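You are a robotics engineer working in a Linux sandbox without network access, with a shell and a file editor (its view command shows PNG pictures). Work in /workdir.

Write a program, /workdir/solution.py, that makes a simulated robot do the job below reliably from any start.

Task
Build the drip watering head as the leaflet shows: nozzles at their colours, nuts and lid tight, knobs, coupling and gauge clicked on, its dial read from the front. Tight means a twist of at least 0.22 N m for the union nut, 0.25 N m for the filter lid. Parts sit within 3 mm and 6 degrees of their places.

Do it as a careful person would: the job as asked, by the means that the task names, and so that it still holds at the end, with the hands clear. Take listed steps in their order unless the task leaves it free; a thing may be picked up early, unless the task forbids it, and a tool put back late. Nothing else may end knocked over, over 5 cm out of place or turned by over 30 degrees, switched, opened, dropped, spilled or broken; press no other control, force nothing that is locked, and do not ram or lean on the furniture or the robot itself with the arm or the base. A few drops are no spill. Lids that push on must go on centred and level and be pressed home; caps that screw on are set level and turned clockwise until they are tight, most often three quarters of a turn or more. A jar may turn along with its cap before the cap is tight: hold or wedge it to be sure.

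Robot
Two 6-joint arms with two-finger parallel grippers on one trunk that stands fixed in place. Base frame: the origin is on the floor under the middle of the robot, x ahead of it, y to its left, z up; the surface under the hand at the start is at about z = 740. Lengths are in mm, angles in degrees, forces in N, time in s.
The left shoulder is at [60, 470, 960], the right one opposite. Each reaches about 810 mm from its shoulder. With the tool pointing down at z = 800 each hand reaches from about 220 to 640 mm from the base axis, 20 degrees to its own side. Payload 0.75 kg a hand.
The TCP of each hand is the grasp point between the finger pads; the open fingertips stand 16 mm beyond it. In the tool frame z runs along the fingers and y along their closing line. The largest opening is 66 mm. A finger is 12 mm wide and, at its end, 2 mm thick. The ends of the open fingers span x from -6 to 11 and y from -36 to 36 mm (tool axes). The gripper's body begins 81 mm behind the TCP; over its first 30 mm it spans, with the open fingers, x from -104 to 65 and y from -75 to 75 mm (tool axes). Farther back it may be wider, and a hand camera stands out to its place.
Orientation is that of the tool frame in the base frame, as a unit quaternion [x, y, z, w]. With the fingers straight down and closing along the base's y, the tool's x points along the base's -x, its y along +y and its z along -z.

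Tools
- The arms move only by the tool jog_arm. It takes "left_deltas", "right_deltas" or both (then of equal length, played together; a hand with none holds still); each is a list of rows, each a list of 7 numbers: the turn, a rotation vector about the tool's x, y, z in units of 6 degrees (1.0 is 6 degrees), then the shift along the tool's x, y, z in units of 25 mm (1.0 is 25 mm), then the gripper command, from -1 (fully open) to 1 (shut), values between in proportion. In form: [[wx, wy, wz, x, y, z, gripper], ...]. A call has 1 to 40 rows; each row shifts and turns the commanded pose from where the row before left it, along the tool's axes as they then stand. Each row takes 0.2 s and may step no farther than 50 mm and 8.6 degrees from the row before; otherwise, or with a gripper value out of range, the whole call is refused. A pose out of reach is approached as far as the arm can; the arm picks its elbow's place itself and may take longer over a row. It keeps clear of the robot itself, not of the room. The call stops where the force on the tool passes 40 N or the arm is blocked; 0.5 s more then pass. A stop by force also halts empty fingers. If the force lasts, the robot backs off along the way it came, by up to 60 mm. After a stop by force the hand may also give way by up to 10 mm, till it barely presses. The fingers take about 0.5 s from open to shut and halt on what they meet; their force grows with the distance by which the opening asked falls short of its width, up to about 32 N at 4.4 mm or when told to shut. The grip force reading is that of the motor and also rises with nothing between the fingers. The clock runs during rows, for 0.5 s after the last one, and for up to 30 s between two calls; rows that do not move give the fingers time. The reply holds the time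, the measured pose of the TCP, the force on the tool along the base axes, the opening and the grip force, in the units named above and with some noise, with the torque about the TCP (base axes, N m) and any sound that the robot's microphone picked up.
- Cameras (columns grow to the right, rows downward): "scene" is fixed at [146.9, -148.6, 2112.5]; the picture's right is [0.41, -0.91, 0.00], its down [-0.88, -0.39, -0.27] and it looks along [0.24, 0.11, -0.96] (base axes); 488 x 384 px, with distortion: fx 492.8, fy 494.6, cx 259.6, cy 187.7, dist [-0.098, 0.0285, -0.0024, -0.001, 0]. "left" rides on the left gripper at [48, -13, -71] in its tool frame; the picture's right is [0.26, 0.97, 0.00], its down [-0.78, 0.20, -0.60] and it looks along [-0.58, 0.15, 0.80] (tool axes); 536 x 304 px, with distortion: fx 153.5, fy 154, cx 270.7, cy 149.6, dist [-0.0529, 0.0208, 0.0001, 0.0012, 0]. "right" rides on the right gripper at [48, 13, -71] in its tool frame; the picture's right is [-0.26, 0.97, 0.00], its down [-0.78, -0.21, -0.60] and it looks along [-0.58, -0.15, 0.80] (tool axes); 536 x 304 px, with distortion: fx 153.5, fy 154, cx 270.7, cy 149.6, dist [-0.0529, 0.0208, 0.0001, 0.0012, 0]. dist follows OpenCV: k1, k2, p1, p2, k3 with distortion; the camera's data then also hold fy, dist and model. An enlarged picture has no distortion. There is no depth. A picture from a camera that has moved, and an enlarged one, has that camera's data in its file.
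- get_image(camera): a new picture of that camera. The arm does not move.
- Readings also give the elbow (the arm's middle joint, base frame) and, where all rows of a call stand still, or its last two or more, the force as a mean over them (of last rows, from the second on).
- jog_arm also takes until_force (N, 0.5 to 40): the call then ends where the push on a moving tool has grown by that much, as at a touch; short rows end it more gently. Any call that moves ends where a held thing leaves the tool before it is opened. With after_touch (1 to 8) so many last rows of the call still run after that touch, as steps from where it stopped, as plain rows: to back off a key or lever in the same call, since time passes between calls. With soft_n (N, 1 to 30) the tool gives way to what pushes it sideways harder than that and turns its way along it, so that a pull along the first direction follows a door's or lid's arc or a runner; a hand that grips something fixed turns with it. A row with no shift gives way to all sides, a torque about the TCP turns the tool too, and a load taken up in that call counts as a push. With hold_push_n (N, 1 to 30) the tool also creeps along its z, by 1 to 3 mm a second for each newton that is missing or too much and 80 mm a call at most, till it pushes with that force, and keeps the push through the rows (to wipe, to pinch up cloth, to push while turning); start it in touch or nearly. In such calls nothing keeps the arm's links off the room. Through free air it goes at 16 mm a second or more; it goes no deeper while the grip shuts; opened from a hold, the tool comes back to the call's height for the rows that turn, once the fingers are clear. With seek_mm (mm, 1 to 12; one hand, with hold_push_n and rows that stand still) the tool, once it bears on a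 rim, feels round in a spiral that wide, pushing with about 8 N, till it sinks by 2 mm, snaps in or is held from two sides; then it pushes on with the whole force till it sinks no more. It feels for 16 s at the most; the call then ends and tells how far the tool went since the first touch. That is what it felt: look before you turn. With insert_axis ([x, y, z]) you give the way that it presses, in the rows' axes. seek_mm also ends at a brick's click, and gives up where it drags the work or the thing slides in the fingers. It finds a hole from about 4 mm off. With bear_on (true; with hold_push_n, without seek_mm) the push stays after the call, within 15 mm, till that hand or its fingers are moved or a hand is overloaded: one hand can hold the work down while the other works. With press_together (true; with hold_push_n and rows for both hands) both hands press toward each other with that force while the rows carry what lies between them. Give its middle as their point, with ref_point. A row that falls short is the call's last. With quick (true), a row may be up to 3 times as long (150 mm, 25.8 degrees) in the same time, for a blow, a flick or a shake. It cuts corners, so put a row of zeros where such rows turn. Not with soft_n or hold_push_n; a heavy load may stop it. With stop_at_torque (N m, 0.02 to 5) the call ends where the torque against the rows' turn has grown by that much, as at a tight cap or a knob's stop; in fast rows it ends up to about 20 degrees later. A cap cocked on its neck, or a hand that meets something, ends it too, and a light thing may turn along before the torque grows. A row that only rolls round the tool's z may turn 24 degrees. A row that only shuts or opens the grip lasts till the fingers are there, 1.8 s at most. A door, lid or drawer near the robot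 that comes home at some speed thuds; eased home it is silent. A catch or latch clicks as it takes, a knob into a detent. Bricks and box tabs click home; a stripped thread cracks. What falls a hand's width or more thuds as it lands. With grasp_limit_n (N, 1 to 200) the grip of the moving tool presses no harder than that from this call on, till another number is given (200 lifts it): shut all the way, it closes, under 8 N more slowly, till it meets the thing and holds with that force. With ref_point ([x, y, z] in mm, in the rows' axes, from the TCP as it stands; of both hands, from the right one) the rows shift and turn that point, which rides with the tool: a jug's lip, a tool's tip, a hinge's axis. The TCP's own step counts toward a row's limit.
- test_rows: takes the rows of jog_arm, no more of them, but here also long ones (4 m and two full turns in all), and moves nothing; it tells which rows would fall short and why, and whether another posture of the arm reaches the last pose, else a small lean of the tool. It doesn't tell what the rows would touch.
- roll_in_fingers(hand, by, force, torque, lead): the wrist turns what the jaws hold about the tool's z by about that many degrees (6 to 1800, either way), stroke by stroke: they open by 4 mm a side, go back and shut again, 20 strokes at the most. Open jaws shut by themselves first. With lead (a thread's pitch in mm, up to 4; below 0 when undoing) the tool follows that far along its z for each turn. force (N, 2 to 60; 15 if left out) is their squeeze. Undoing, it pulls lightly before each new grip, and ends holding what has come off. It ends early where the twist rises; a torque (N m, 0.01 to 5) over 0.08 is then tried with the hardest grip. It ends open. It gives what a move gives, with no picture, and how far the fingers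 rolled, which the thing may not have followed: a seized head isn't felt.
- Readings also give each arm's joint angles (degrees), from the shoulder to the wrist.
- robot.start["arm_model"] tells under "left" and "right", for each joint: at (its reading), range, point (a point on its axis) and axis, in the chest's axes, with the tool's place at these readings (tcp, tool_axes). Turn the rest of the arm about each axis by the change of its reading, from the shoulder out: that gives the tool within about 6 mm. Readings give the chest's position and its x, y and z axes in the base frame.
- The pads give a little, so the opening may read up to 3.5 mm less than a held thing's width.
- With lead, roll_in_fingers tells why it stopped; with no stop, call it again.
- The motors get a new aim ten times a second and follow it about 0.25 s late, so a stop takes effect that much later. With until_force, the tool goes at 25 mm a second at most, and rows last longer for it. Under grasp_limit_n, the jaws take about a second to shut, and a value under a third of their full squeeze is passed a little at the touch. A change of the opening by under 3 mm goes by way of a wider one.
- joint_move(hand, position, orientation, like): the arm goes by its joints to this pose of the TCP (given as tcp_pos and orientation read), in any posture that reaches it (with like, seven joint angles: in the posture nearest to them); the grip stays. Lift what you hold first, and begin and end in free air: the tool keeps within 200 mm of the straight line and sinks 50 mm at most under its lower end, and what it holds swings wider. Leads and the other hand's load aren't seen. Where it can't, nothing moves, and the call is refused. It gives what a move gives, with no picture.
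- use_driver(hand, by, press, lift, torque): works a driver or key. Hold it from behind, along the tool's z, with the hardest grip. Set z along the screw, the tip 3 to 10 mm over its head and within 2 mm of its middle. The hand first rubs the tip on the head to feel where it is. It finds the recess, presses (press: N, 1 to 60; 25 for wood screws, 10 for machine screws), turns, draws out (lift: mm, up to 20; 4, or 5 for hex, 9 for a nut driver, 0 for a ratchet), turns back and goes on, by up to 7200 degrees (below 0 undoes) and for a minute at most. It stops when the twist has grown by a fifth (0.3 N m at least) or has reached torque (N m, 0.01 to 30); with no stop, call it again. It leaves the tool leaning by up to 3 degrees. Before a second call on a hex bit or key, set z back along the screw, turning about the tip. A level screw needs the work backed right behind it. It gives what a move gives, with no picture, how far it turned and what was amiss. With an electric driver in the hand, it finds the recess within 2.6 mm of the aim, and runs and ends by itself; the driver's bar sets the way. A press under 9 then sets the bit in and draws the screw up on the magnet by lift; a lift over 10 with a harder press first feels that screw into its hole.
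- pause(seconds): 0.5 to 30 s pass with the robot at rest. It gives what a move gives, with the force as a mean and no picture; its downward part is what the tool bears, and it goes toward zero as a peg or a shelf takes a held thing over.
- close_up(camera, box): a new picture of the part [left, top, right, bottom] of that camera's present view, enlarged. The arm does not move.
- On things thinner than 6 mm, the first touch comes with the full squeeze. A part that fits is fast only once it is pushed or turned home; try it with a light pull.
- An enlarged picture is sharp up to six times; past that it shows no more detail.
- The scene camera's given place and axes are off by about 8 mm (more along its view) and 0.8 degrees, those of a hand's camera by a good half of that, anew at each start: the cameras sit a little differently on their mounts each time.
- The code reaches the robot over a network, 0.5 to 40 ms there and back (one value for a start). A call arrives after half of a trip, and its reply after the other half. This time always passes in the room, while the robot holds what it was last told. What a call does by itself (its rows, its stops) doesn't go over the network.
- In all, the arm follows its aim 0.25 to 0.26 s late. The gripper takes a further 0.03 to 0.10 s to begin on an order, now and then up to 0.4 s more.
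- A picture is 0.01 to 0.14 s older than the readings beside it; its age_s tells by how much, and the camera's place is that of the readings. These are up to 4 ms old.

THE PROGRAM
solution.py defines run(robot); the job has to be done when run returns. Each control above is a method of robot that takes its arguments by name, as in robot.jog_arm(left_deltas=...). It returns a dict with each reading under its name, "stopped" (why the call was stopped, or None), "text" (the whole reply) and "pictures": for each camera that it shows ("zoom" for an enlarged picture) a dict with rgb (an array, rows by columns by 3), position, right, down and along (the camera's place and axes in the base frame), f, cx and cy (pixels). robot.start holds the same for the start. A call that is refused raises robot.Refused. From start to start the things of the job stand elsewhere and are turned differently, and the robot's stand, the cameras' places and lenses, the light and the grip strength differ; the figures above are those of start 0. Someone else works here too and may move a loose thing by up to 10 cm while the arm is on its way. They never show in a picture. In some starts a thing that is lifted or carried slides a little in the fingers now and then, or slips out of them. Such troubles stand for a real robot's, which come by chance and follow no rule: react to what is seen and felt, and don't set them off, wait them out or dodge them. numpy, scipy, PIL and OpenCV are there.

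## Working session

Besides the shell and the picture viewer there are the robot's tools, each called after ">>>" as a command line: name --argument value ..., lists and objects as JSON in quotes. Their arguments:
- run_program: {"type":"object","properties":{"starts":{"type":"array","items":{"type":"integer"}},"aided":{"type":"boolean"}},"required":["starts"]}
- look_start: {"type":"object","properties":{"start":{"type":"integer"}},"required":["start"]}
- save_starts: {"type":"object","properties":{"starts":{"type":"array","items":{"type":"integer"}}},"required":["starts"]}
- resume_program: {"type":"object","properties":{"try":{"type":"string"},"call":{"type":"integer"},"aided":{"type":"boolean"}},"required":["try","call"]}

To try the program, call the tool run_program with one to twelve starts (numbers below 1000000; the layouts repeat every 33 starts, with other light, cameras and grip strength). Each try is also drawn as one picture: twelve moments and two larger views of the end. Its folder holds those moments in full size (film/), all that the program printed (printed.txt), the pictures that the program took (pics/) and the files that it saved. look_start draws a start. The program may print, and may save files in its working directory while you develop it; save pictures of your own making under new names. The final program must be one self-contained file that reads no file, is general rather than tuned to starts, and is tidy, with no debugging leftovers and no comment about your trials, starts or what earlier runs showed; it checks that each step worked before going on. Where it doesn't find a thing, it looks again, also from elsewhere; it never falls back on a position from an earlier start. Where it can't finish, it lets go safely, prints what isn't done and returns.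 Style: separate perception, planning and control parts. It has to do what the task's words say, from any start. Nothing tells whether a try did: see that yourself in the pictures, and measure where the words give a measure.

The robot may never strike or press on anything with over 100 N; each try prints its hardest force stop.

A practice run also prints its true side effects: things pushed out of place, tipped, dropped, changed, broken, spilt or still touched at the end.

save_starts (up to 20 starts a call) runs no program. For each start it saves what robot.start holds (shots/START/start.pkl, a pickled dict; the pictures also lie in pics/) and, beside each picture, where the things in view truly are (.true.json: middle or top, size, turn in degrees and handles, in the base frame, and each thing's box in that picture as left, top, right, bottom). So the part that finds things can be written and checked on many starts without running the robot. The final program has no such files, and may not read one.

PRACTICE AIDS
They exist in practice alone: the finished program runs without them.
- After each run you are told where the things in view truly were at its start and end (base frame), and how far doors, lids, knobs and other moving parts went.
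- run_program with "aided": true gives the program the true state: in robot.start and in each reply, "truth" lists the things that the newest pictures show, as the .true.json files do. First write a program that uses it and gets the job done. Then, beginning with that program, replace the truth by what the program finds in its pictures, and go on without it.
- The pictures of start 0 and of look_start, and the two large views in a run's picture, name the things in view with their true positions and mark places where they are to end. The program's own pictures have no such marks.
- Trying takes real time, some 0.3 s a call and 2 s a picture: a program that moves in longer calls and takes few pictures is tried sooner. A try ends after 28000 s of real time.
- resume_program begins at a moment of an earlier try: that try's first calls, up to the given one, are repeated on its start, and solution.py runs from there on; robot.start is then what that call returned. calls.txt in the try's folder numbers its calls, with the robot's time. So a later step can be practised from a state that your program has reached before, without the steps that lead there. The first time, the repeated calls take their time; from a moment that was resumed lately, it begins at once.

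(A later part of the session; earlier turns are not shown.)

```bash
cd /workdir; cat src/50_planning*
```

```text
# ======================================================================================
# Planning
# ======================================================================================

@dataclass
class Bench:
    """What is known of the things on the table."""
    plate: Mark = None
    seats: list = field(default_factory=list)       # in the order of the leaflet
    loose: list = field(default_factory=list)       # parts that lie about
    boards: list = field(default_factory=list)      # the near and far corners of boxes that hold the boards
    last_seen: dict = field(default_factory=dict)   # where a part of each kind went missing
    back: float = 700.0                             # from here on the leaflet may lean

    @property
    def open_seats(self):
        return [seat for seat in self.seats if not seat.done]

    def place(self, seat, z=0.0):
        return carry(self.plate.pose, (seat.x, seat.y, z))

    def mounted(self, without=None):
        return [Part(seat.kind, self.plate.pose @ seat.at(seat.height))
                for seat in self.seats if seat.height is not None and seat is not without]

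    def beneath(self, seat):
        """The parts that lie open to view on the same fitting, while this one is not there yet."""
        below = [other for other in self.seats if other.done and (other.x, other.y) == (seat.x, seat.y)]
        return [] if seat.height is not None else below[-1:] if seat.kind is NUT else below

    def solids(self, without=None):
        """The cylinders that the parts fill, but for one loose part or one seat's."""
        return np.vstack([NO_SOLIDS] + [part.solids for part in self.loose + self.mounted(without) if part is not without])

    def missing(self):
        """The kinds of the parts that are still needed and have not been seen well."""
        needed = Counter(seat.kind for seat in self.seats if seat.height is None)
        return needed - Counter(part.kind for part in self.loose if part.score > WELL_SEEN)

    def outline_boards(self):
        for kit in KITS:
            hulls = [part.hull[:, :2] for part in self.loose if part.kind in kit and part.score > WELL_SEEN]
            if hulls:
                low, high = np.vstack(hulls).min(0) - (40, 55), np.vstack(hulls).max(0) + (40, 55)
                outward = np.array([0, 300 * np.sign(low[1] + high[1])])
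                self.boards.append((np.minimum(low, low + outward), np.maximum(high, high + outward)))
        self.back = max([carry(self.plate.pose, PLATE_CORNERS)[:, 0].max() + 30] + [high[0] for _, high in self.boards])

    def board_overlap(self, points):
        """How deep level points reach into the boxes of the boards."""
        return max([-1e3] + [np.minimum(points - low, high - points).min(-1).max() for low, high in self.boards])


class Room:
    """How high things stand over each spot of the table, for things grown sideways by several margins."""

    CELL, COLUMNS, ROWS = 2.0, 550, 800

    def __init__(self, bench, without=None):
        solids = bench.solids(without)
        if bench.plate:
            solids = np.vstack([solids, PLATE.solids(bench.plate.pose)])
        lean = length(unit(solids[:, 3:6] - solids[:, :3])[:, :2])
        tops = solids[:, [2, 5]].max(1) + lean * solids[:, 6]
        self.heights = {}
        for margin in (2, 7, 16):
            leaflet = 2 * (np.arange(self.COLUMNS) * self.CELL + margin - bench.back).clip(min=0)
            heights = self.heights[margin] = np.tile(np.float32(TABLE + leaflet), (self.ROWS, 1))
            for low, high in bench.boards if margin > 2 else ():
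                cv2.rectangle(heights, *self.cells([low, high]).tolist(), BOARD, -1)
            if bench.plate:
                slab = carry(bench.plate.pose, PLATE_CORNERS + margin * np.sign(PLATE_CORNERS))
                cv2.fillConvexPoly(heights, self.cells(slab), TABLE + PLATE_SIZE[2])
            heights[:, :round((STAND_FRONT + margin / 2) / self.CELL)] = STAND_TOP
            for k in tops.argsort():
                width = round(2 * (solids[k, 6] + margin) / self.CELL)
                cv2.line(heights, *self.cells([solids[k, :3], solids[k, 3:6]]).tolist(), tops[k], width)

    def cells(self, points):
        cells = np.asarray(points)[:, :2] / self.CELL + (0.5, self.ROWS / 2 + 0.5)
        return cells.clip(0, (self.COLUMNS - 1, self.ROWS - 1)).astype(np.int32)

    def clearance(self, points, margin):
        """How far the points stay above all things."""
        columns, rows = self.cells(points).T
        return (points[:, 2] - self.heights[margin][rows, columns]).min()

    def cost(self, chain, tool, gap):
        """How awkward a pose of a hand is: infinite where it is out of reach or touches something."""
        if tool[2, 2] > -0.55 or chain.span(tool) > chain.REACH - 13:
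            return np.inf
        fingers, hand = carry(tool, finger_skin(gap)), carry(tool, HAND_SKIN)
        if self.clearance(fingers, 2) < 0 or self.clearance(hand, 7) < 4:
            return np.inf
        crowding = max(0, -self.clearance(fingers, 7) - 8) + max(0, 20 - self.clearance(hand, 16))
        return reach_cost(chain, tool) + 0.12 * crowding

    def way(self, chain, start, goal, skin):
        """Postures that lift a hand, take it across over all things and lower it into the goal."""
        for level in np.arange(min(start[2, 3], goal[2, 3]), TABLE + 260, 15) if goal[2, 3] < TABLE + 260 else [0]:
            ends = [drawn_in(chain, shifted(tool, UP * max(0, level - tool[2, 3]))) for tool in (start, goal)]
            across = np.vstack([carry(chain.forward(angles), skin) for angles in np.linspace(*ends, 16)])
            if across[:, 2].min() > BOARD + 60 and self.clearance(across, 16) > 18:
                break
        steep = [drawn_in(chain, shifted(tool, UP * np.clip(level - tool[2, 3], 0, 20))) for tool in (start, goal)]
        return [steep[0], *ends, steep[1], drawn_in(chain, goal)]


def reach_cost(chain, tool):
    """How awkward a pose is for an arm. The robot keeps clear of its stand by its readings, so these count too."""
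    angles, span = chain.backward(tool), chain.span(tool)
    if angles is None or angles[4] < 24:
        return np.inf
    if tool[0, 3] < STAND_FRONT + 150:
        x, _, z = carry(chain.forward(angles - chain.errors), HAND_SKIN).T
        if ((x < STAND_FRONT + 5) & (z < STAND_TOP + 5)).any():
            return np.inf
    lean = angle_between(tool[:3, 2], -UP)
    return ((max(0, span - 555) / 15) ** 2 + (max(0, 300 - span) / 40) ** 2 + (lean / 22) ** 2
            + (angles[3] / 45) ** 2 + (angles[5] / 140) ** 2 + (max(0, abs(angles[5]) - 150) / 6) ** 2)


def drawn_in(chain, tool):
    """The posture for a pose, or for the nearest one toward the shoulder that is within reach."""
    inward = unit((chain.shoulder - tool[:3, 3]) * (1, 1, 0))
    for way, tilt in itertools.product(range(0, 120, 6), (0, 4, -4)):
        angles = chain.backward(moved(tool, np.r_[way * inward, tilt * np.cross(UP, inward)]))
        if angles is not None:
            return angles
    raise Trouble(f"no posture near {tool[:3, 3].round()}")


def innermost(chain):
    """How near to the robot a hand can still turn a nut."""
    angles = drawn_in(chain, pose((250, 0, TABLE + 60), tool_turn(0)))
    return STAND_FRONT + 62 + max(0, (chain.forward(angles) - chain.forward(angles - chain.errors))[0, 3])


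def parking(chain):
    side = np.sign(chain.shoulder[1])
    return pose((300, 400 * side, TABLE + 240), tool_turn(-15 * side))


def viewpoint(chain, mount, target, distance, pitch=0, turn=0):
    """A pose in which the hand's camera sees a target from a distance, clear of the fingers; None if there is none."""
    sight = unit(np.r_[-0.18 * unit(mount[:2, 3]), 1])
    for less, lean in itertools.product((1, 0.8, 0.6), range(pitch, 56, 5)):
        axes = tool_turn(heading(target - chain.shoulder) + turn, lean)
        tool = pose(target - axes @ (mount[:3, 3] + less * distance * sight), axes)
        tool = shifted(tool, tool[:3, 2] * min(0, (TABLE + 150 - tool[2, 3]) / tool[2, 2]))
        if chain.span(tool) < chain.REACH - 14 and chain.backward(tool) is not None:
            return tool
    return None


# --- Taking a part from one place to another ------------------------------------------

YAWS = np.arange(0, 360, 15)


@dataclass
class Transfer:
    cost: float = np.inf
    hand: str = None
    hold: np.ndarray = None     # the part's pose in the tool's frame
    twist: np.ndarray = None    # how the part's frame is turned first to suit the hand
    target: np.ndarray = None   # the pose into which it is put


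def cheapest(transfers):
    return min(transfers, key=lambda transfer: transfer.cost, default=Transfer())


def opening(kind):
    return 9 if kind is GASKET else min(66, kind.grip_width + 18)


def holds(kind, pitches):
    """Poses that a part may have in the hand. The gasket is taken by its wall."""
    for pitch, side in itertools.product(pitches, (-1, 1) if kind is GASKET else (0,)):
        axes = tool_turn(0, pitch)
        yield inverse(pose((0, side * (GASKET_WALL + 0.8), kind.grip_height + 3) - axes @ PAD, axes))


def twists(part):
    """The turns of a part's frame that leave it as it looks, and after which level jaws can close on it."""
    if abs(part.pose[2, 2]) > 0.7:
        return [flat_pose(0, 0, 0, yaw) for yaw in YAWS]
    level = flat_pose(0, 0, 0, heading(part.pose[2]))
    ends = [level] + [level @ pose(2 * part.kind.middle, rot((0, 180, 0)))] * part.kind.reversible
    return [end @ flat_pose(0, 0, 0, yaw) for end in ends for yaw in (0, 180)]


def wall_costs(chain, tools):
    """The gasket's wall is best taken where it is highest, with the jaws closing across the arm, which is exact that way."""
    outward = unit((tools[:, :3, 3] - chain.shoulder) * (1, 1, 0))
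    return 0.5 * (tools[:, 2, 3].max() - tools[:, 2, 3]) + 4 * (tools[:, :3, 1] * outward).sum(1) ** 2


class Planner:
    """Chooses the hand, the grip and the places for each move."""

    EASY = 12.0         # a transfer that costs less needs no stop on the way
    STOP = 6.0          # the cost of a stop on the way

    def __init__(self, bench, chains):
        self.bench, self.chains = bench, chains

    def transfer(self, room, part, targets, pitches, matched=False):
        """The easiest way to bring a part into one of the target poses; if matched, into the one of its own turn."""
        turns, gap, best = twists(part), opening(part.kind), Transfer()
        for (hand, chain), hold in itertools.product(self.chains.items(), holds(part.kind, pitches)):
            tools = [part.pose @ turn @ inverse(hold) for turn in turns]
            take = np.array([room.cost(chain, tool, gap) for tool in tools])
            if part.kind is GASKET:
                take += wall_costs(chain, np.array(tools))
            if take.min() < best.cost:
                put = np.array([room.cost(chain, target @ inverse(hold), gap - 8) for target in targets])
                i, k = [(take + put).argmin()] * 2 if matched else (take.argmin(), put.argmin())
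                best = cheapest([best, Transfer(take[i] + put[k], hand, hold, turns[i], targets[k])])
        return best

    def to_seat(self, part, seat, room=None):
        if not part.upright:
            return Transfer()
        targets = [self.bench.plate.pose @ seat.at(seat.rest + 4, yaw - part.dial) for yaw in YAWS]
        pitches = range(0, int(part.kind.steepest) + 1, 5)
        return self.transfer(room or Room(self.bench, part), part, targets, pitches, matched=part.kind is GAUGE)

    def free_spots(self, room, kind, near, keep_out=None):
        """Places on the bare table, far enough from all things, the handiest first."""
        spots, around = [], np.vstack([circle(kind.radius + r, TABLE + 1, 24) for r in (-8, 10, 28)])
        for spot in lattice((255, 575, 9), (-440, 440, 23), (0, 0, 1)):
            outside = keep_out is None or cv2.pointPolygonTest(keep_out, tuple(spot[:2]), True) < -70
            if outside and room.clearance(around + spot, 7) > 0:
                spots.append(spot)
        chosen = []
        reaches = np.array([[length((spot - chain.shoulder)[:2]) for chain in self.chains.values()] for spot in spots])
        for unease in (abs(reaches[:, 0] - 400), abs(reaches[:, 1] - 400), reaches.max(1) / 2) if spots else ():
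            unease = unease + 0.15 * length(np.array(spots)[:, :2] - near[:2])
            chosen += [k for k in unease.argsort()[:2] if k not in chosen]
        return [spots[k] for k in chosen]

    def to_table(self, part, seat=None, keep_out=None):
        """The easiest way to set a part on the table, upright if that can be done, and then handy for its seat."""
        room, kind = Room(self.bench, part), part.kind
        pitches = range(0, 46, 5) if part.upright else range(-180, 180, 5)
        spots = self.free_spots(room, kind, part.centre, keep_out)
        for lean in (0,) if part.upright else (0, 90):
            transfers = []
            for x, y, _ in spots:
                targets = [kind.resting(x, y, TABLE, rot(UP * yaw) @ rot((0, way * lean, 0)))
                           for yaw in YAWS for way in ((1, -1) if lean else (1,))]
                transfer = self.transfer(room, part, targets, pitches)
                if transfer.cost < np.inf and seat and not lean:
                    staged = Part(kind, transfer.target, dial=part.dial - heading(transfer.twist[:, 0]))
                    transfer.cost += min(self.to_seat(staged, seat, room).cost, 40)
                transfers.append(transfer)
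            if cheapest(transfers).cost < np.inf:
                break
        return cheapest(transfers)

    def next_move(self, part, seat):
        """A transfer that brings a part nearer to its seat, and whether it ends there."""
        direct = self.to_seat(part, seat)
        if direct.cost > self.EASY:
            staged = self.to_table(part, seat)
            if staged.cost + self.STOP < direct.cost:
                return staged, False
        if direct.cost == np.inf:
            raise Trouble(f"no way to take the {part.kind.name} at {part.centre.round()}")
        return direct, True

    def to_rest(self, hand, load, near):
        """Where a part that is in the hand already is best set down: upright, if the hold allows it."""
        room, chain, kind = Room(self.bench), self.chains[hand], load.kind
        spots = self.free_spots(room, kind, near)
        upright, as_held = [rot(UP * yaw) for yaw in YAWS], [tool_turn(yaw, 10) @ load.pose[:3, :3] for yaw in YAWS]
        for turns, drop in itertools.product((upright, as_held), (0, 4, 10)):
            targets = [kind.resting(x, y, TABLE + drop, turn) for x, y, _ in spots for turn in turns]
            best = cheapest(Transfer(room.cost(chain, target @ inverse(load.pose), opening(kind) - 8), target=target)
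                            for target in targets)
            if best.cost < np.inf:
                return best.target
        raise Trouble(f"no place to put the {kind.name} down")

    def screwing(self, place):
        """The hand that turns a nut or a lid."""
        return min(self.chains, key=lambda hand: length((place - self.chains[hand].shoulder)[:2]))

    def pressing(self, seat):
        """The hand, and its pose on the plate, that presses a part home from above."""
        room, (gap, top) = Room(self.bench, seat), PRESSED[seat.kind]
        place, presses = self.bench.place(seat, seat.home + top), []
        clear, steepest = UP * max(0, seat.rim + 4 - seat.home - top), 20 if seat.kind in RINGS else 40
        for (hand, chain), pitch, turn in itertools.product(self.chains.items(), range(0, steepest + 1, 5), range(-90, 91, 15)):
            yaw = heading(place - chain.shoulder) + turn
            tool = pose(place, tool_turn(yaw, pitch)) @ pose(-FINGERTIP)
            cost = room.cost(chain, shifted(tool, clear), gap) + max(0, chain.span(tool) - 530) / 15
            if seat.high_side is not None:
                cost += 20 * np.cos(np.radians(yaw - self.bench.plate.yaw - seat.high_side)) ** 2
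            presses.append(Transfer(cost, hand, target=tool))
        if cheapest(presses).cost == np.inf:
            raise Trouble(f"no way to press the {seat.kind.name} home")
        return cheapest(presses).hand, inverse(self.bench.plate.pose) @ cheapest(presses).target

    # --- Bringing the plate within reach ----------------------------------------------

    def plate_cost(self, plate, limits):
        """How awkward the work that is left would be with the plate in a pose, and whether it could be done."""
        corners = carry(plate, PLATE_CORNERS)[:, :2]
        border = np.linspace(corners, np.roll(corners, 1, 0), 12).reshape(-1, 2)
        cost = 0.4 * max(0, TABLE_FRONT + 8 - corners[:, 0].min()) + 0.3 * max(0, self.bench.board_overlap(border))
        feasible = True
        for seat in self.bench.open_seats:
            place = carry(plate, (seat.x, seat.y, 0))
            reaches = {hand: length((place - chain.shoulder)[:2]) for hand, chain in self.chains.items()}
            sides = [np.sign(part.centre[1]) for part in self.bench.loose if part.kind is seat.kind]
            pitch = max(0, reaches["left" if sum(sides) > 0 else "right"] - 560) / 3.4
            cost += min((pitch / 22) ** 2 + 0.5 * max(0, pitch - seat.kind.steepest), 5)
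            if seat.fastening == "screw":
                hand = self.screwing(place)
                cost += (max(0, reaches[hand] - 555) / 10) ** 2 + (max(0, limits[hand] + 5 - place[0]) / 6) ** 2
                feasible &= reaches[hand] < 579 and place[0] > limits[hand] - 5
        return cost, feasible

    def plate_goal(self):
        """The shift that brings the plate where it is best worked on, or None if it stands well enough."""
        plate, limits = self.bench.plate.pose, {hand: innermost(chain) for hand, chain in self.chains.items()}
        shifts = lattice((270, 450, 19), (-120, 120, 25), (TABLE, TABLE, 1)) - plate[:3, 3]
        costs = np.array([self.plate_cost(shifted(plate, shift), limits)[0] for shift in shifts]) + 0.01 * length(shifts)
        cost, feasible = self.plate_cost(plate, limits)
        best = shifts[costs.argmin()]
        return None if (feasible and cost < costs.min() + 5) or length(best) < 8 else best

    def swept(self, shift):
        """The level outline of the plate's way."""
        corners = carry(self.bench.plate.pose, PLATE_CORNERS)
        return cv2.convexHull(np.vstack([corners, corners + shift, corners + shift * (1, 0, 0)])[:, :2].astype(np.float32))

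    def next_stroke(self, shift):
        """The first part of a shift of the plate: it is drawn out between the boards before it goes sideways."""
        corners = carry(self.bench.plate.pose, PLATE_CORNERS)[:, :2]
        border = np.linspace(corners, np.roll(corners, 1, 0), 24).reshape(-1, 2)
        overlaps = [self.bench.board_overlap(border + share * shift[:2]) for share in np.linspace(0, 1, 12)]
        if max(overlaps) > max(overlaps[0], overlaps[-1], 0) + 4 and abs(shift[0]) > 15:
            shift = shift * (1, 0, 0)
        return shift / np.ceil(length(shift) / 150)

    def pulling_grips(self, shift):
        """For each hand a pose and an opening at one of the plate's posts, from which both can shift it."""
        room, plate, options = Room(self.bench), self.bench.plate.pose, {hand: [] for hand in HANDS}
        for (hand, chain), (x, y, radius) in itertools.product(self.chains.items(), PLATE_POSTS):
            grips, gap = [], 2 * radius + 15
            for (z, shallow), pitch, turn in itertools.product(((26, 0), (33, 0.7), (41, 4)), (5, 15, 25, 35, 42),
                                                               range(-45, 46, 15)):
                post = carry(plate, (x, y, z))
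                axes = tool_turn(heading(post - chain.shoulder) + turn, pitch)
                tool = pose(post - axes @ FINGERTIP, axes)
                cost = room.cost(chain, tool, gap)
                if cost < np.inf:
                    cost += 0.5 * reach_cost(chain, shifted(tool, shift)) + shallow - 0.7 * (pitch / 22) ** 2
                    grips.append((cost, tool, gap))
            options[hand] += sorted(grips, key=lambda grip: grip[0])[:12]
        pairs = [(a[0] + b[0] + 2 * self.pull_softness((a[1], b[1]), shift), a, b)
                 for a, b in itertools.product(*options.values()) if length((a[1] - b[1])[:3, 3]) > 100]
        for cost, *grips in sorted(pairs, key=lambda pair: pair[0]):
            left, right = (carry(tool, np.vstack([HAND_SKIN, finger_skin(gap)[::5]])) for _, tool, gap in grips)
            if cost < np.inf and cdist(left, right).min() > 28:
                return {hand: grip[1:] for hand, grip in zip(HANDS, grips)}
        raise Trouble("the hands cannot both get hold of the plate")

    def pull_softness(self, tools, shift):
        """The mm per N by which two arms give when they pull the plate: each is stiff only toward its shoulder."""
        stiffness = np.zeros((3, 3))
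        for tool, chain in zip(tools, self.chains.values()):
            lever, out = (carry(tool, FINGERTIP) - self.bench.plate.pose[:3, 3])[:2], unit((tool[:3, 3] - chain.shoulder)[:2])
            wrench = np.vstack([np.eye(2), (-lever[1], lever[0])])
            stiffness += wrench @ (np.eye(2) / 11 + np.outer(out, out) / 1.7) @ wrench.T
        pull = np.r_[unit(shift[:2]), 0]
        return pull @ np.linalg.solve(stiffness, pull)
```

```bash
cd /workdir; cat src/60_control* src/70_lookout*
```

```text
# ======================================================================================
# Control
# ======================================================================================

class Stopped(Trouble):
    """The robot ended a move by itself."""


class Arm:
    """Moves one hand to true poses, allowing for the give and the friction of its joints."""

    SCATTER = np.array([0.08, 0.15, 0.15, 0.12, 0.12, 0.15])    # degrees by which a small step may miss
    REVERSAL = np.array([0.4, 4.0, 1.5, 0.4, 0.4, 0.4])         # how much worse it is where it turns back
    STIFFNESS = np.array([0.75, 4.6, 4.0, 0.18, 0.65, 0.18])    # N m per degree

    def __init__(self, body, hand):
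        self.body, self.hand, self.chain = body, hand, body.calibration.arms[hand]
        self.lens = body.robot.start["pictures"][hand]
        self.grip, self.load, self.load_gap = -1.0, None, 0.0      # the load is a part in the tool's frame
        self.read(body.robot.start)
        self.forget_command()

    def read(self, reply):
        """Takes the readings; the pose is told more finely than the joint angles, so both are used."""
        angles = np.array(reply[self.hand + "_joint angles"])[Kinematics.JOINTS]
        tool, jacobian = self.chain.jacobian(angles)
        noise = np.array([0.1] * 3 + [0.06] * 3)
        jacobian, miss = jacobian / noise[:, None], twist_between(tool, read_pose(reply, self.hand)) / noise
        self.angles = angles + np.linalg.solve(jacobian.T @ jacobian + np.eye(6) / 0.04 ** 2, jacobian.T @ miss)
        self.gap, self.force = reply[self.hand + "_finger_gap"], length(reply[self.hand + "_wrist_force"])

    def forget_command(self):
        self.command, self.lead, self.way = self.angles.copy(), np.zeros(6), np.zeros(6)

    @property
    def true_angles(self):
        return self.angles + self.body.calibration.joint_errors(self.hand, self.angles)

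    @property
    def tool(self):
        return self.chain.forward(self.true_angles)

    @property
    def camera(self):
        return self.tool @ self.body.calibration.mount(self.hand)

    @property
    def held(self):
        return self.load.carried(self.tool)

    @property
    def holding(self):
        return self.load is not None and self.gap > max(self.load_gap - 6, 0.4 * self.load_gap)

    def trail(self, angles, way):
        """How far the joints stay behind their command when they have last moved that way."""
        load = self.chain.weight_torques(angles)[1]
        friction = np.array([0.13, 0.17 + 0.08 * load, 0.28, 0.11, 0.18, 0.1])
        return way * friction + (0, 0.55 - 0.13 * load, 0, 0, 0, 0)

    def rows_to(self, command):
        """One row, or as many as it takes, to a command for the joints."""
        step = inverse(self.chain.forward(self.command)) @ self.chain.forward(command)
        turn = rotvec(step[:3, :3])
        if length(turn) > 8.4 or length(step[:3, 3]) > 49:
            return self.rows_to((self.command + command) / 2) + self.rows_to(command)
        self.command = command
        return [[*(turn / 6), *(step[:3, 3] / 25), self.grip]]

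    def still(self, count):
        return [[0.0] * 6 + [self.grip]] * count

    def rows_through(self, postures, give=0):
        """Rows that take the joints through true angles."""
        rows, last = [], self.angles
        for true in postures:
            angles = self.body.calibration.read_angles(self.hand, true)
            self.way = np.where(abs(angles - last) > 0.015, np.sign(angles - last), self.way)
            rows += self.rows_to(angles + self.lead + self.trail(angles, self.way) + give)
            last = angles
        return rows

    def posture(self, goal):
        angles = self.chain.backward(goal)
        if angles is None:
            raise Trouble(f"the {self.hand} hand cannot reach {goal[:3, 3].round()}")
        return angles

    def way_through(self, corners, pace):
        """Postures through the given ones, about `pace` mm apart, with a soft start and end."""
        corners = np.array([self.true_angles, *corners])
        tools = [self.chain.forward(angles) for angles in corners]
        steps = [max(length(twist_between(a, b)[:3]) / pace, 1e-6) for a, b in zip(tools, tools[1:])]
        marks = np.r_[0, np.cumsum(np.maximum(steps, np.abs(np.diff(corners, axis=0)).max(1) / 7))]
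        count = int(marks[-1]) + 1 + 2 * (marks[-1] > 0.3)
        speeds = np.minimum(np.minimum(np.arange(count) + 1.5, count - np.arange(count) - 0.3), 3)
        if speeds.max() * marks[-1] > 1.15 * speeds.sum():
            speeds = np.insert(speeds, count // 2, speeds.max())
        stops = np.cumsum(speeds) / speeds.sum() * marks[-1]
        return np.column_stack([np.interp(stops, marks, joint) for joint in corners.T])

    def straight(self, goals):
        """Postures on straight lines through the goals."""
        corners, postures = [self.tool, *goals], []
        for a, b in zip(corners, corners[1:]):
            twist = twist_between(a, b)
            count = int(max(length(twist[:3]) / 15, length(twist[3:]) / 5)) + 1
            postures += [self.posture(moved(a, twist * k / count)) for k in range(1, count + 1)]
        return postures

    def relax(self):
        """Rows that take the strain off the shoulder and the elbow, which would otherwise creep on."""
        way = self.way * (1, 0, 0, 1, 1, 1)
        command = self.command + self.trail(self.angles, way) - self.trail(self.angles, self.way)
        self.way = way
        return self.still(1) + self.rows_to(command)

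    def learn_lead(self, share):
        """Beyond its trail, a joint that has just moved shows the lead that it needs."""
        self.lead += share * (self.command - self.angles - self.trail(self.angles, self.way) - self.lead)

    def move(self, *goals, pace=30.0, rest=True):
        self.body.move({self: self.straight(goals)}, pace, rest)

    def nudge(self, goal, point, slack):
        """One small step of those joints that help to bring a point of the tool to its place in the goal.

        `slack` is the twist by which it may miss. Returns False where no step is worth making.
        """
        tool, jacobian = self.chain.jacobian(self.true_angles, point)
        jacobian = jacobian / np.array(slack)[:, None]
        miss = twist_between(tool @ pose(point), goal @ pose(point)) / slack
        risk = ((jacobian * self.SCATTER) ** 2).sum(0)
        best, step = miss @ miss - 1, None
        for use in itertools.product((0, 1), repeat=6):
            part = jacobian * use
            trial = np.linalg.solve(part.T @ part + np.eye(6) * 1e-3, part.T @ miss)
            cost = length(miss - part @ trial) ** 2 + risk @ (use * np.where(trial * self.way > 0, 0.3, self.REVERSAL))
            if cost < best:
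                best, step = cost, trial
        if step is None:
            return False
        way = np.where(step != 0, np.sign(step), self.way)
        command = self.command + step + self.trail(self.angles, way) - self.trail(self.angles, self.way)
        self.way = way
        rows = self.rows_to(command - 0.4 * step) + self.rows_to(command)
        self.body.play({self: rows + (self.relax() if step[1:3].any() else [])})
        self.learn_lead(0.4)
        return True

    def settle(self, goal, point=FINGERTIP, slack=(0.2, 0.2, 0.5, 0.5, 0.5, 1.0), tries=10):
        """Brings the tool to a pose near by; gives the twist that is left."""
        for _ in range(tries):
            if not self.nudge(goal, point, slack):
                break
        return twist_between(self.tool @ pose(point), goal @ pose(point))

    def creep(self, goal, push=0.0, point=FINGERTIP):
        """One slow move to a pose near by, where it may meet something; `push` is a further force downward."""
        step = self.posture(goal) - self.true_angles
        worthwhile = abs(step) > self.SCATTER
        self.way = self.way * worthwhile
        postures = self.way_through([self.true_angles + step * worthwhile], 4)
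        self.body.play({self: self.rows_through(postures, self.give_for(-push * UP, point))})

    def sink(self, goal, point=FINGERTIP):
        """Lowers the tool into a pose without passing it, and presses little if something is in the way."""
        aim = 2.5
        for _ in range(4):
            above = carry(self.tool, point)[2] - carry(goal, point)[2]
            if above < 0.5:
                break
            aim = aim if above > aim + 3 else max(min(0, aim - 0.7 * above), -1.5)
            self.creep(shifted(goal, UP * aim))

    def ease(self, push=0.0):
        """Rows that take all strain off the arm where it stands, but for a push downward."""
        self.way = np.zeros(6)
        command = self.angles + self.lead + self.trail(self.angles, self.way) + self.give_for(-push * UP, FINGERTIP)
        return self.rows_to((self.command + command) / 2) + self.rows_to(command)

    @property
    def rolled(self):
        """The last joint's angle, counted clockwise as seen from above."""
        return self.chain.sense * self.angles[5]

    @property
    def roll_lag(self):
        return self.chain.sense * self.command[5] - self.rolled

    def roll(self, by, step, **options):
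        """Turns the last joint on; tells whether it went all the way."""
        count = int(np.ceil(abs(by) / step))
        self.command = self.command + np.eye(6)[5] * self.chain.sense * by
        rows = [[0, 0, by / count / 6, 0, 0, 0, self.grip]] * count
        stopped = self.body.call("jog_arm", **{self.hand + "_deltas": rows}, **options)["stopped"]
        if stopped:
            self.forget_command()
        return not stopped

    def give_for(self, force, point):
        """By how much the joints must be commanded on to push with a force at a point of the tool."""
        _, jacobian = self.chain.jacobian(self.true_angles, point)
        return np.degrees(jacobian[:3]).T @ force / 1000 / self.STIFFNESS

    def open_to(self, gap, **options):
        self.grip = float(np.clip(1 - gap / 33, -1, 1))
        return self.body.play({self: self.still(1)}, **options)

    def picture(self, box):
        box = [int(round(side)) for side in box]
        return self.body.robot.close_up(camera=self.hand, box=box)["pictures"]["zoom"]

    def look(self, points, border=6):
        """An enlarged view of the hand's camera that takes in the points."""
        camera, lens = self.camera, self.lens
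        local = carry(inverse(camera), points)
        flat = (local[:, :2] / np.maximum(local[:, 2:], 1)).clip(-2, 2)
        r2, (k1, k2) = (flat ** 2).sum(1, keepdims=True).clip(max=4), lens["dist"][:2]
        pixels = flat * (1 + k1 * r2 + k2 * r2 ** 2) * lens["f"] + (lens["cx"], lens["cy"])
        size = np.array(lens["rgb"].shape[1::-1])
        low, high = (pixels.min(0) - border).clip(0, size), (pixels.max(0) + border).clip(0, size)
        half = size / 2 * np.clip(((high - low) / size).max(), 1 / 6, 1)
        middle = ((low + high) / 2).clip(half, size - half)
        return View(self.picture([*(middle - half), *(middle + half)]), camera, self.tool, self.gap)


class Body:
    """The robot: both arms and what is known of them."""

    def __init__(self, robot):
        self.robot, self.calibration = robot, Calibration(robot.start)
        self.arms = {hand: Arm(self, hand) for hand in HANDS}
        self.latched = False        # whether a catch was last heard to take, not to come off

    def call(self, name, **arguments):
        try:
            reply = getattr(self.robot, name)(**arguments)
        except self.robot.Refused as refusal:
            for arm in self.arms.values():
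                arm.forget_command()
            raise Trouble(f"{name} was refused: {refusal}") from refusal
        for arm in self.arms.values():
            arm.read(reply)
        sounds = " ".join(line for line in reply["text"].split("\n") if line.startswith("heard"))
        for sound in re.findall("snap|click|pop", sounds):
            self.latched = sound != "pop"
        return reply

    def play(self, rows, **options):
        """Plays rows for one arm or both; a stop is a trouble."""
        count = max(map(len, rows.values()))
        rows = {arm: some + arm.still(count - len(some)) for arm, some in rows.items()}
        for first in range(0, count, 40):
            deltas = {arm.hand + "_deltas": np.array(some[first:first + 40]).tolist() for arm, some in rows.items()}
            reply = self.call("jog_arm", **deltas, **options)
            if reply["stopped"]:
                for arm in rows:
                    arm.forget_command()
                raise Stopped(reply["stopped"])
        for arm in rows:
            if arm.load and not arm.holding:
                raise Trouble(f"the {arm.load.kind.name} slipped out of the hand")
        return reply

    def move(self, postures, pace=30.0, rest=True):
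        """Moves one arm or both at once, each through its own postures."""
        self.play({arm: arm.rows_through(arm.way_through(some, pace)) + (arm.relax() if rest else [])
                   for arm, some in postures.items()})
        for arm in postures:
            arm.learn_lead(0.8)

    def travel(self, goals, room):
        """Takes hands over all things into their poses; a hand with no goal goes out of the way first."""
        for arm in self.arms.values():
            if arm not in goals and length((arm.tool - parking(arm.chain))[:3, 3]) > 40:
                self.move({arm: self.way(arm, parking(arm.chain), room)})
        self.move({arm: self.way(arm, goal, room) for arm, goal in goals.items()},
                  pace=22 if any(arm.load for arm in goals) else 32)

    @staticmethod
    def way(arm, goal, room):
        skin = np.vstack([finger_skin(arm.gap)[::3], HAND_SKIN[::2]] + ([arm.load.hull] if arm.load else []))
        return room.way(arm.chain, arm.tool, goal, skin)

    def park(self, room):
        self.travel({arm: parking(arm.chain) for arm in self.arms.values()}, room)


# ======================================================================================
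# Control: taking the cameras where they are needed
# ======================================================================================

def around(centre, radius, below, above):
    return np.vstack([circle(radius, z, 8) for z in (-below, above)]) + centre


class Lookout:
    """Keeps the bench and the calibration up to date."""

    def __init__(self, body, bench):
        self.body, self.bench, self.calibration = body, bench, body.calibration
        self.votes = np.zeros((3, 3))

    def arm_for(self, point, favourite=None):
        """The arm that is nearer to a point, unless the favourite is about as near."""
        return min(self.body.arms.values(), key=lambda arm: length(point - arm.chain.shoulder) - 110 * (arm is favourite))

    def go_and_look(self, arm, target, distance, width, pitch=0, turn=0):
        """A view of the given half width of a target, from a distance; None if the arm cannot give one."""
        goal = viewpoint(arm.chain, self.calibration.mount(arm.hand), target, distance, pitch, turn)
        if goal is None:
            return None
        self.body.travel({arm: goal}, Room(self.bench))
        return arm.look(target + np.outer((-width, width), arm.camera[:3, 0]), border=0)

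    def obstacles(self, arm, without=None):
        return np.vstack([self.bench.solids(without)] + ([arm.held.solids] if arm.load else []))

    # --- The plate --------------------------------------------------------------------

    def take_plate(self, arm, view, fit, fresh):
        """Takes in a sighting of the plate; `fresh` if it may have moved since the last one."""
        if fresh:
            self.bench.plate = Mark(*fit.pose[:2, 3], TABLE, heading(fit.pose[:, 0]))
        seen = inverse(view.camera) @ fit.pose
        self.calibration.add_sighting(arm.hand, arm.angles, self.bench.plate, seen)
        return arm.camera @ seen

    def see_plate(self, arm, view, fresh=False):
        """The plate's pose as a close view shows it."""
        others = self.obstacles(arm)
        fit = fit_plate(view, self.bench.plate.pose, 2.5, others)
        if fit.score < 0.68:
            wider = [fit_plate(view, self.bench.plate.pose, reach, others) for reach in (5, 25)]
            fit = max([fit] + [fit_plate(view, trial.pose, 2.5, others) for trial in wider], key=lambda fit: fit.score)
        if fit.score < 0.55 or fit.points < 60:
            raise Trouble("the plate is not seen where it was")
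        jump = length(carry(fit.pose, PLATE_CORNERS) - carry(self.bench.plate.pose, PLATE_CORNERS)).min()
        return self.take_plate(arm, view, fit, fresh or jump > 4)

    def locate_plate(self):
        """Looks for the plate where it was, and then all over the table."""
        known = self.bench.plate
        targets = [(known.x, known.y)] if known else []
        targets += [(470, 20), (580, 20), (340, 20), (470, 180), (470, -150), (300, 180), (300, -150)]
        for turn, (x, y) in itertools.product((0, 30), targets):
            target = np.array([x, y, TABLE + 25])
            arm = self.arm_for(target)
            view, others = self.go_and_look(arm, target, 440, 310, 10, turn), self.obstacles(arm)
            if view is None:
                continue
            fits = [find_plate(view, others)] + ([fit_plate(view, known.pose, 40, others)] if known else [])
            fit = max(fits, key=lambda fit: fit.score)
            if fit.score > 0.72 and fit.points > 150:
                self.bench.plate = Mark(*fit.pose[:2, 3], TABLE, heading(fit.pose[:, 0]))
                return
        raise Trouble("the plate is not to be found")

    def sight_plate(self, arm, views):
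        """Looks at the whole plate from several sides, which teaches the arm where it is; gives how many views were good."""
        good = 0
        for distance, pitch, turn in views:
            view = self.go_and_look(arm, self.bench.plate.pose[:3, 3] + 30 * UP, distance, 240, pitch, turn)
            if view is None:
                continue
            fit = fit_plate(view, self.bench.plate.pose, 50, self.obstacles(arm))
            fit = fit_plate(view, fit.pose, 2.5, self.obstacles(arm))
            if fit.score > 0.72:
                self.votes += label_votes(view, fit.pose)
                self.take_plate(arm, view, fit, fresh=False)
                good += 1
        return good

    def calibrate(self):
        """Finds each camera on its hand, and each arm's errors."""
        for arm in self.body.arms.values():
            picture = arm.picture([170, 80, 370, 200])
            self.calibration.mounts[arm.hand], _ = find_mount(picture, self.calibration.mounts[arm.hand], arm.gap)
        self.locate_plate()
        for arm in self.body.arms.values():
            if self.sight_plate(arm, [(380, 25, 0), (300, 20, -30), (280, 30, 25), (260, 12, 0)]) < 3:
                raise Trouble(f"the {arm.hand} camera does not show the plate well")

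    def label_colours(self):
        orders = itertools.permutations(range(3))
        return [list(NOZZLES)[k] for k in max(orders, key=lambda order: self.votes[range(3), order].sum())]

    # --- The loose parts --------------------------------------------------------------

    def take_parts(self, view):
        """Takes in the parts that a view shows; of two in one place the better seen one stays."""
        bench = self.bench
        found = find_parts(view, KINDS, [carry(bench.plate.pose, PLATE_HULL)] + [part.hull for part in bench.mounted()])
        old = [part for part in bench.loose
               if not view.shows(part.hull).all() or colour_share(view, part.kind, part.pose) > 0.1]
        bench.loose = []
        for part in sorted(old + found, key=lambda part: -part.score):
            apart = (length((part.centre - other.centre)[:2]) > max(0.8 * (part.kind.radius + other.kind.radius), 20)
                     for other in bench.loose)
            if all(apart) and part.centre[0] < bench.back + 60:
                bench.loose.append(part)

    def search(self, near, views, kind=None):
        """Looks over the table, outward from a place, till all the parts needed, or those of one kind, are known."""
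        def wanting():
            return kind in self.bench.missing() if kind else self.bench.missing()

        for part in self.bench.loose:
            part.score = min(part.score, 0.7)
        arm = None
        for pitch, turn in ((5, 0), (20, 35)):
            cells = lattice((220, 730, 18), (-570, 570, 39), (BOARD + 10, BOARD + 10, 1))
            cells = cells[np.argsort(length((cells - near)[:, :2]) + 400 * (cells[:, 1] * near[1] < -60 * abs(near[1])))]
            for _ in range(views):
                if not (len(cells) and wanting()):
                    break
                target = cells[(abs(cells - cells[0])[:, :2] < (130, 220)).all(1)].mean(0) / 2 + cells[0] / 2
                arm, covered = self.arm_for(target, arm), length(cells - cells[0]) < 40
                view = self.go_and_look(arm, target, 360, 250, pitch, turn - 0.5 * heading(target - arm.chain.shoulder))
                if view is not None:
                    self.take_parts(view)
                    covered |= np.all([view.shows(cells + offset) for offset in around(0, 42, 10, 30)], axis=0)
                cells = cells[~covered]

    def see_part(self, arm, part, reach):
        """Brings a part's pose up to date from where the hand stands; tells whether it was found."""
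        view = arm.look(around(part.centre, part.kind.radius + reach, *[part.kind.height / 2] * 2))
        fit = fit_resting(view, part, reach, np.vstack([self.obstacles(arm, part), PLATE.solids(self.bench.plate.pose)]))
        if fit.score > 0.5:
            part.pose, part.score = fit.pose, max(part.score, fit.score)
            self.see_dial(view, part, part.pose)
        return fit.score > 0.5

    def see_held(self, arm, sure=True):
        """Brings the hold up to date; `sure` if the part has been seen in it before."""
        view = arm.look(around(arm.held.centre, arm.load.kind.radius + 6, *[arm.load.kind.height / 2 + 4] * 2))
        fit = fit_held(view, arm.load, sure)
        if fit.score < 0.4:
            raise Trouble(f"the {arm.load.kind.name} is not seen between the fingers")
        arm.load.pose = inverse(view.tool) @ fit.pose
        self.see_dial(view, arm.load, fit.pose)

    @staticmethod
    def see_dial(view, part, at):
        if part.kind is GAUGE and at[2, 2] > 0.7:
            dial, match = read_dial(view, at)
            part.dial = dial if match > 0.35 else part.dial

    # --- The parts on the plate -------------------------------------------------------

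    def seat_views(self, seat, arm):
        """Views of a seat, each with the plate's pose in it: from where the arm stands, if one is given, and from elsewhere."""
        for pitch, turn in [(None, None)] * bool(arm) + [(0, 0), (10, 35), (10, -35)]:
            middle = self.bench.place(seat, seat.height + seat.kind.height / 2)
            if pitch is not None:
                arm = self.arm_for(middle, arm)
                goal = viewpoint(arm.chain, self.calibration.mount(arm.hand), middle, 150, pitch, turn)
                if goal is None:
                    continue
                self.body.travel({arm: goal}, Room(self.bench))
            view = arm.look(around(middle, 50, 25, seat.kind.height / 2 + 5))
            plate = self.see_plate(arm, view)
            view.camera = arm.camera
            yield view, plate

    def see_seated(self, seat, arm=None):
        """Tells whether a part is on its seat. If not, the seat counts as empty and the part as loose or as missing."""
        fits = []
        for view, plate in self.seat_views(seat, arm):
            fits.append(fit_seated(view, seat, plate, self.bench.solids(seat)))
            there, flat = judge_seat(view, seat, plate, fits[-1])
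            if there:
                if seat.fastening == "none":
                    seat.fast, seat.done = flat, seat.done and flat
                if seat.kind is GASKET:
                    seat.high_side = heading((inverse(plate) @ fits[-1].pose)[2])
                return True
        best = max(fits, key=lambda fit: fit.score, default=Fit(None))
        if best.score > WELL_SEEN and not seat.turned:
            self.bench.loose.append(Part(seat.kind, best.pose, best.score))
        self.bench.last_seen[seat.kind] = self.bench.place(seat, BOARD)
        seat.empty()
        return False
```

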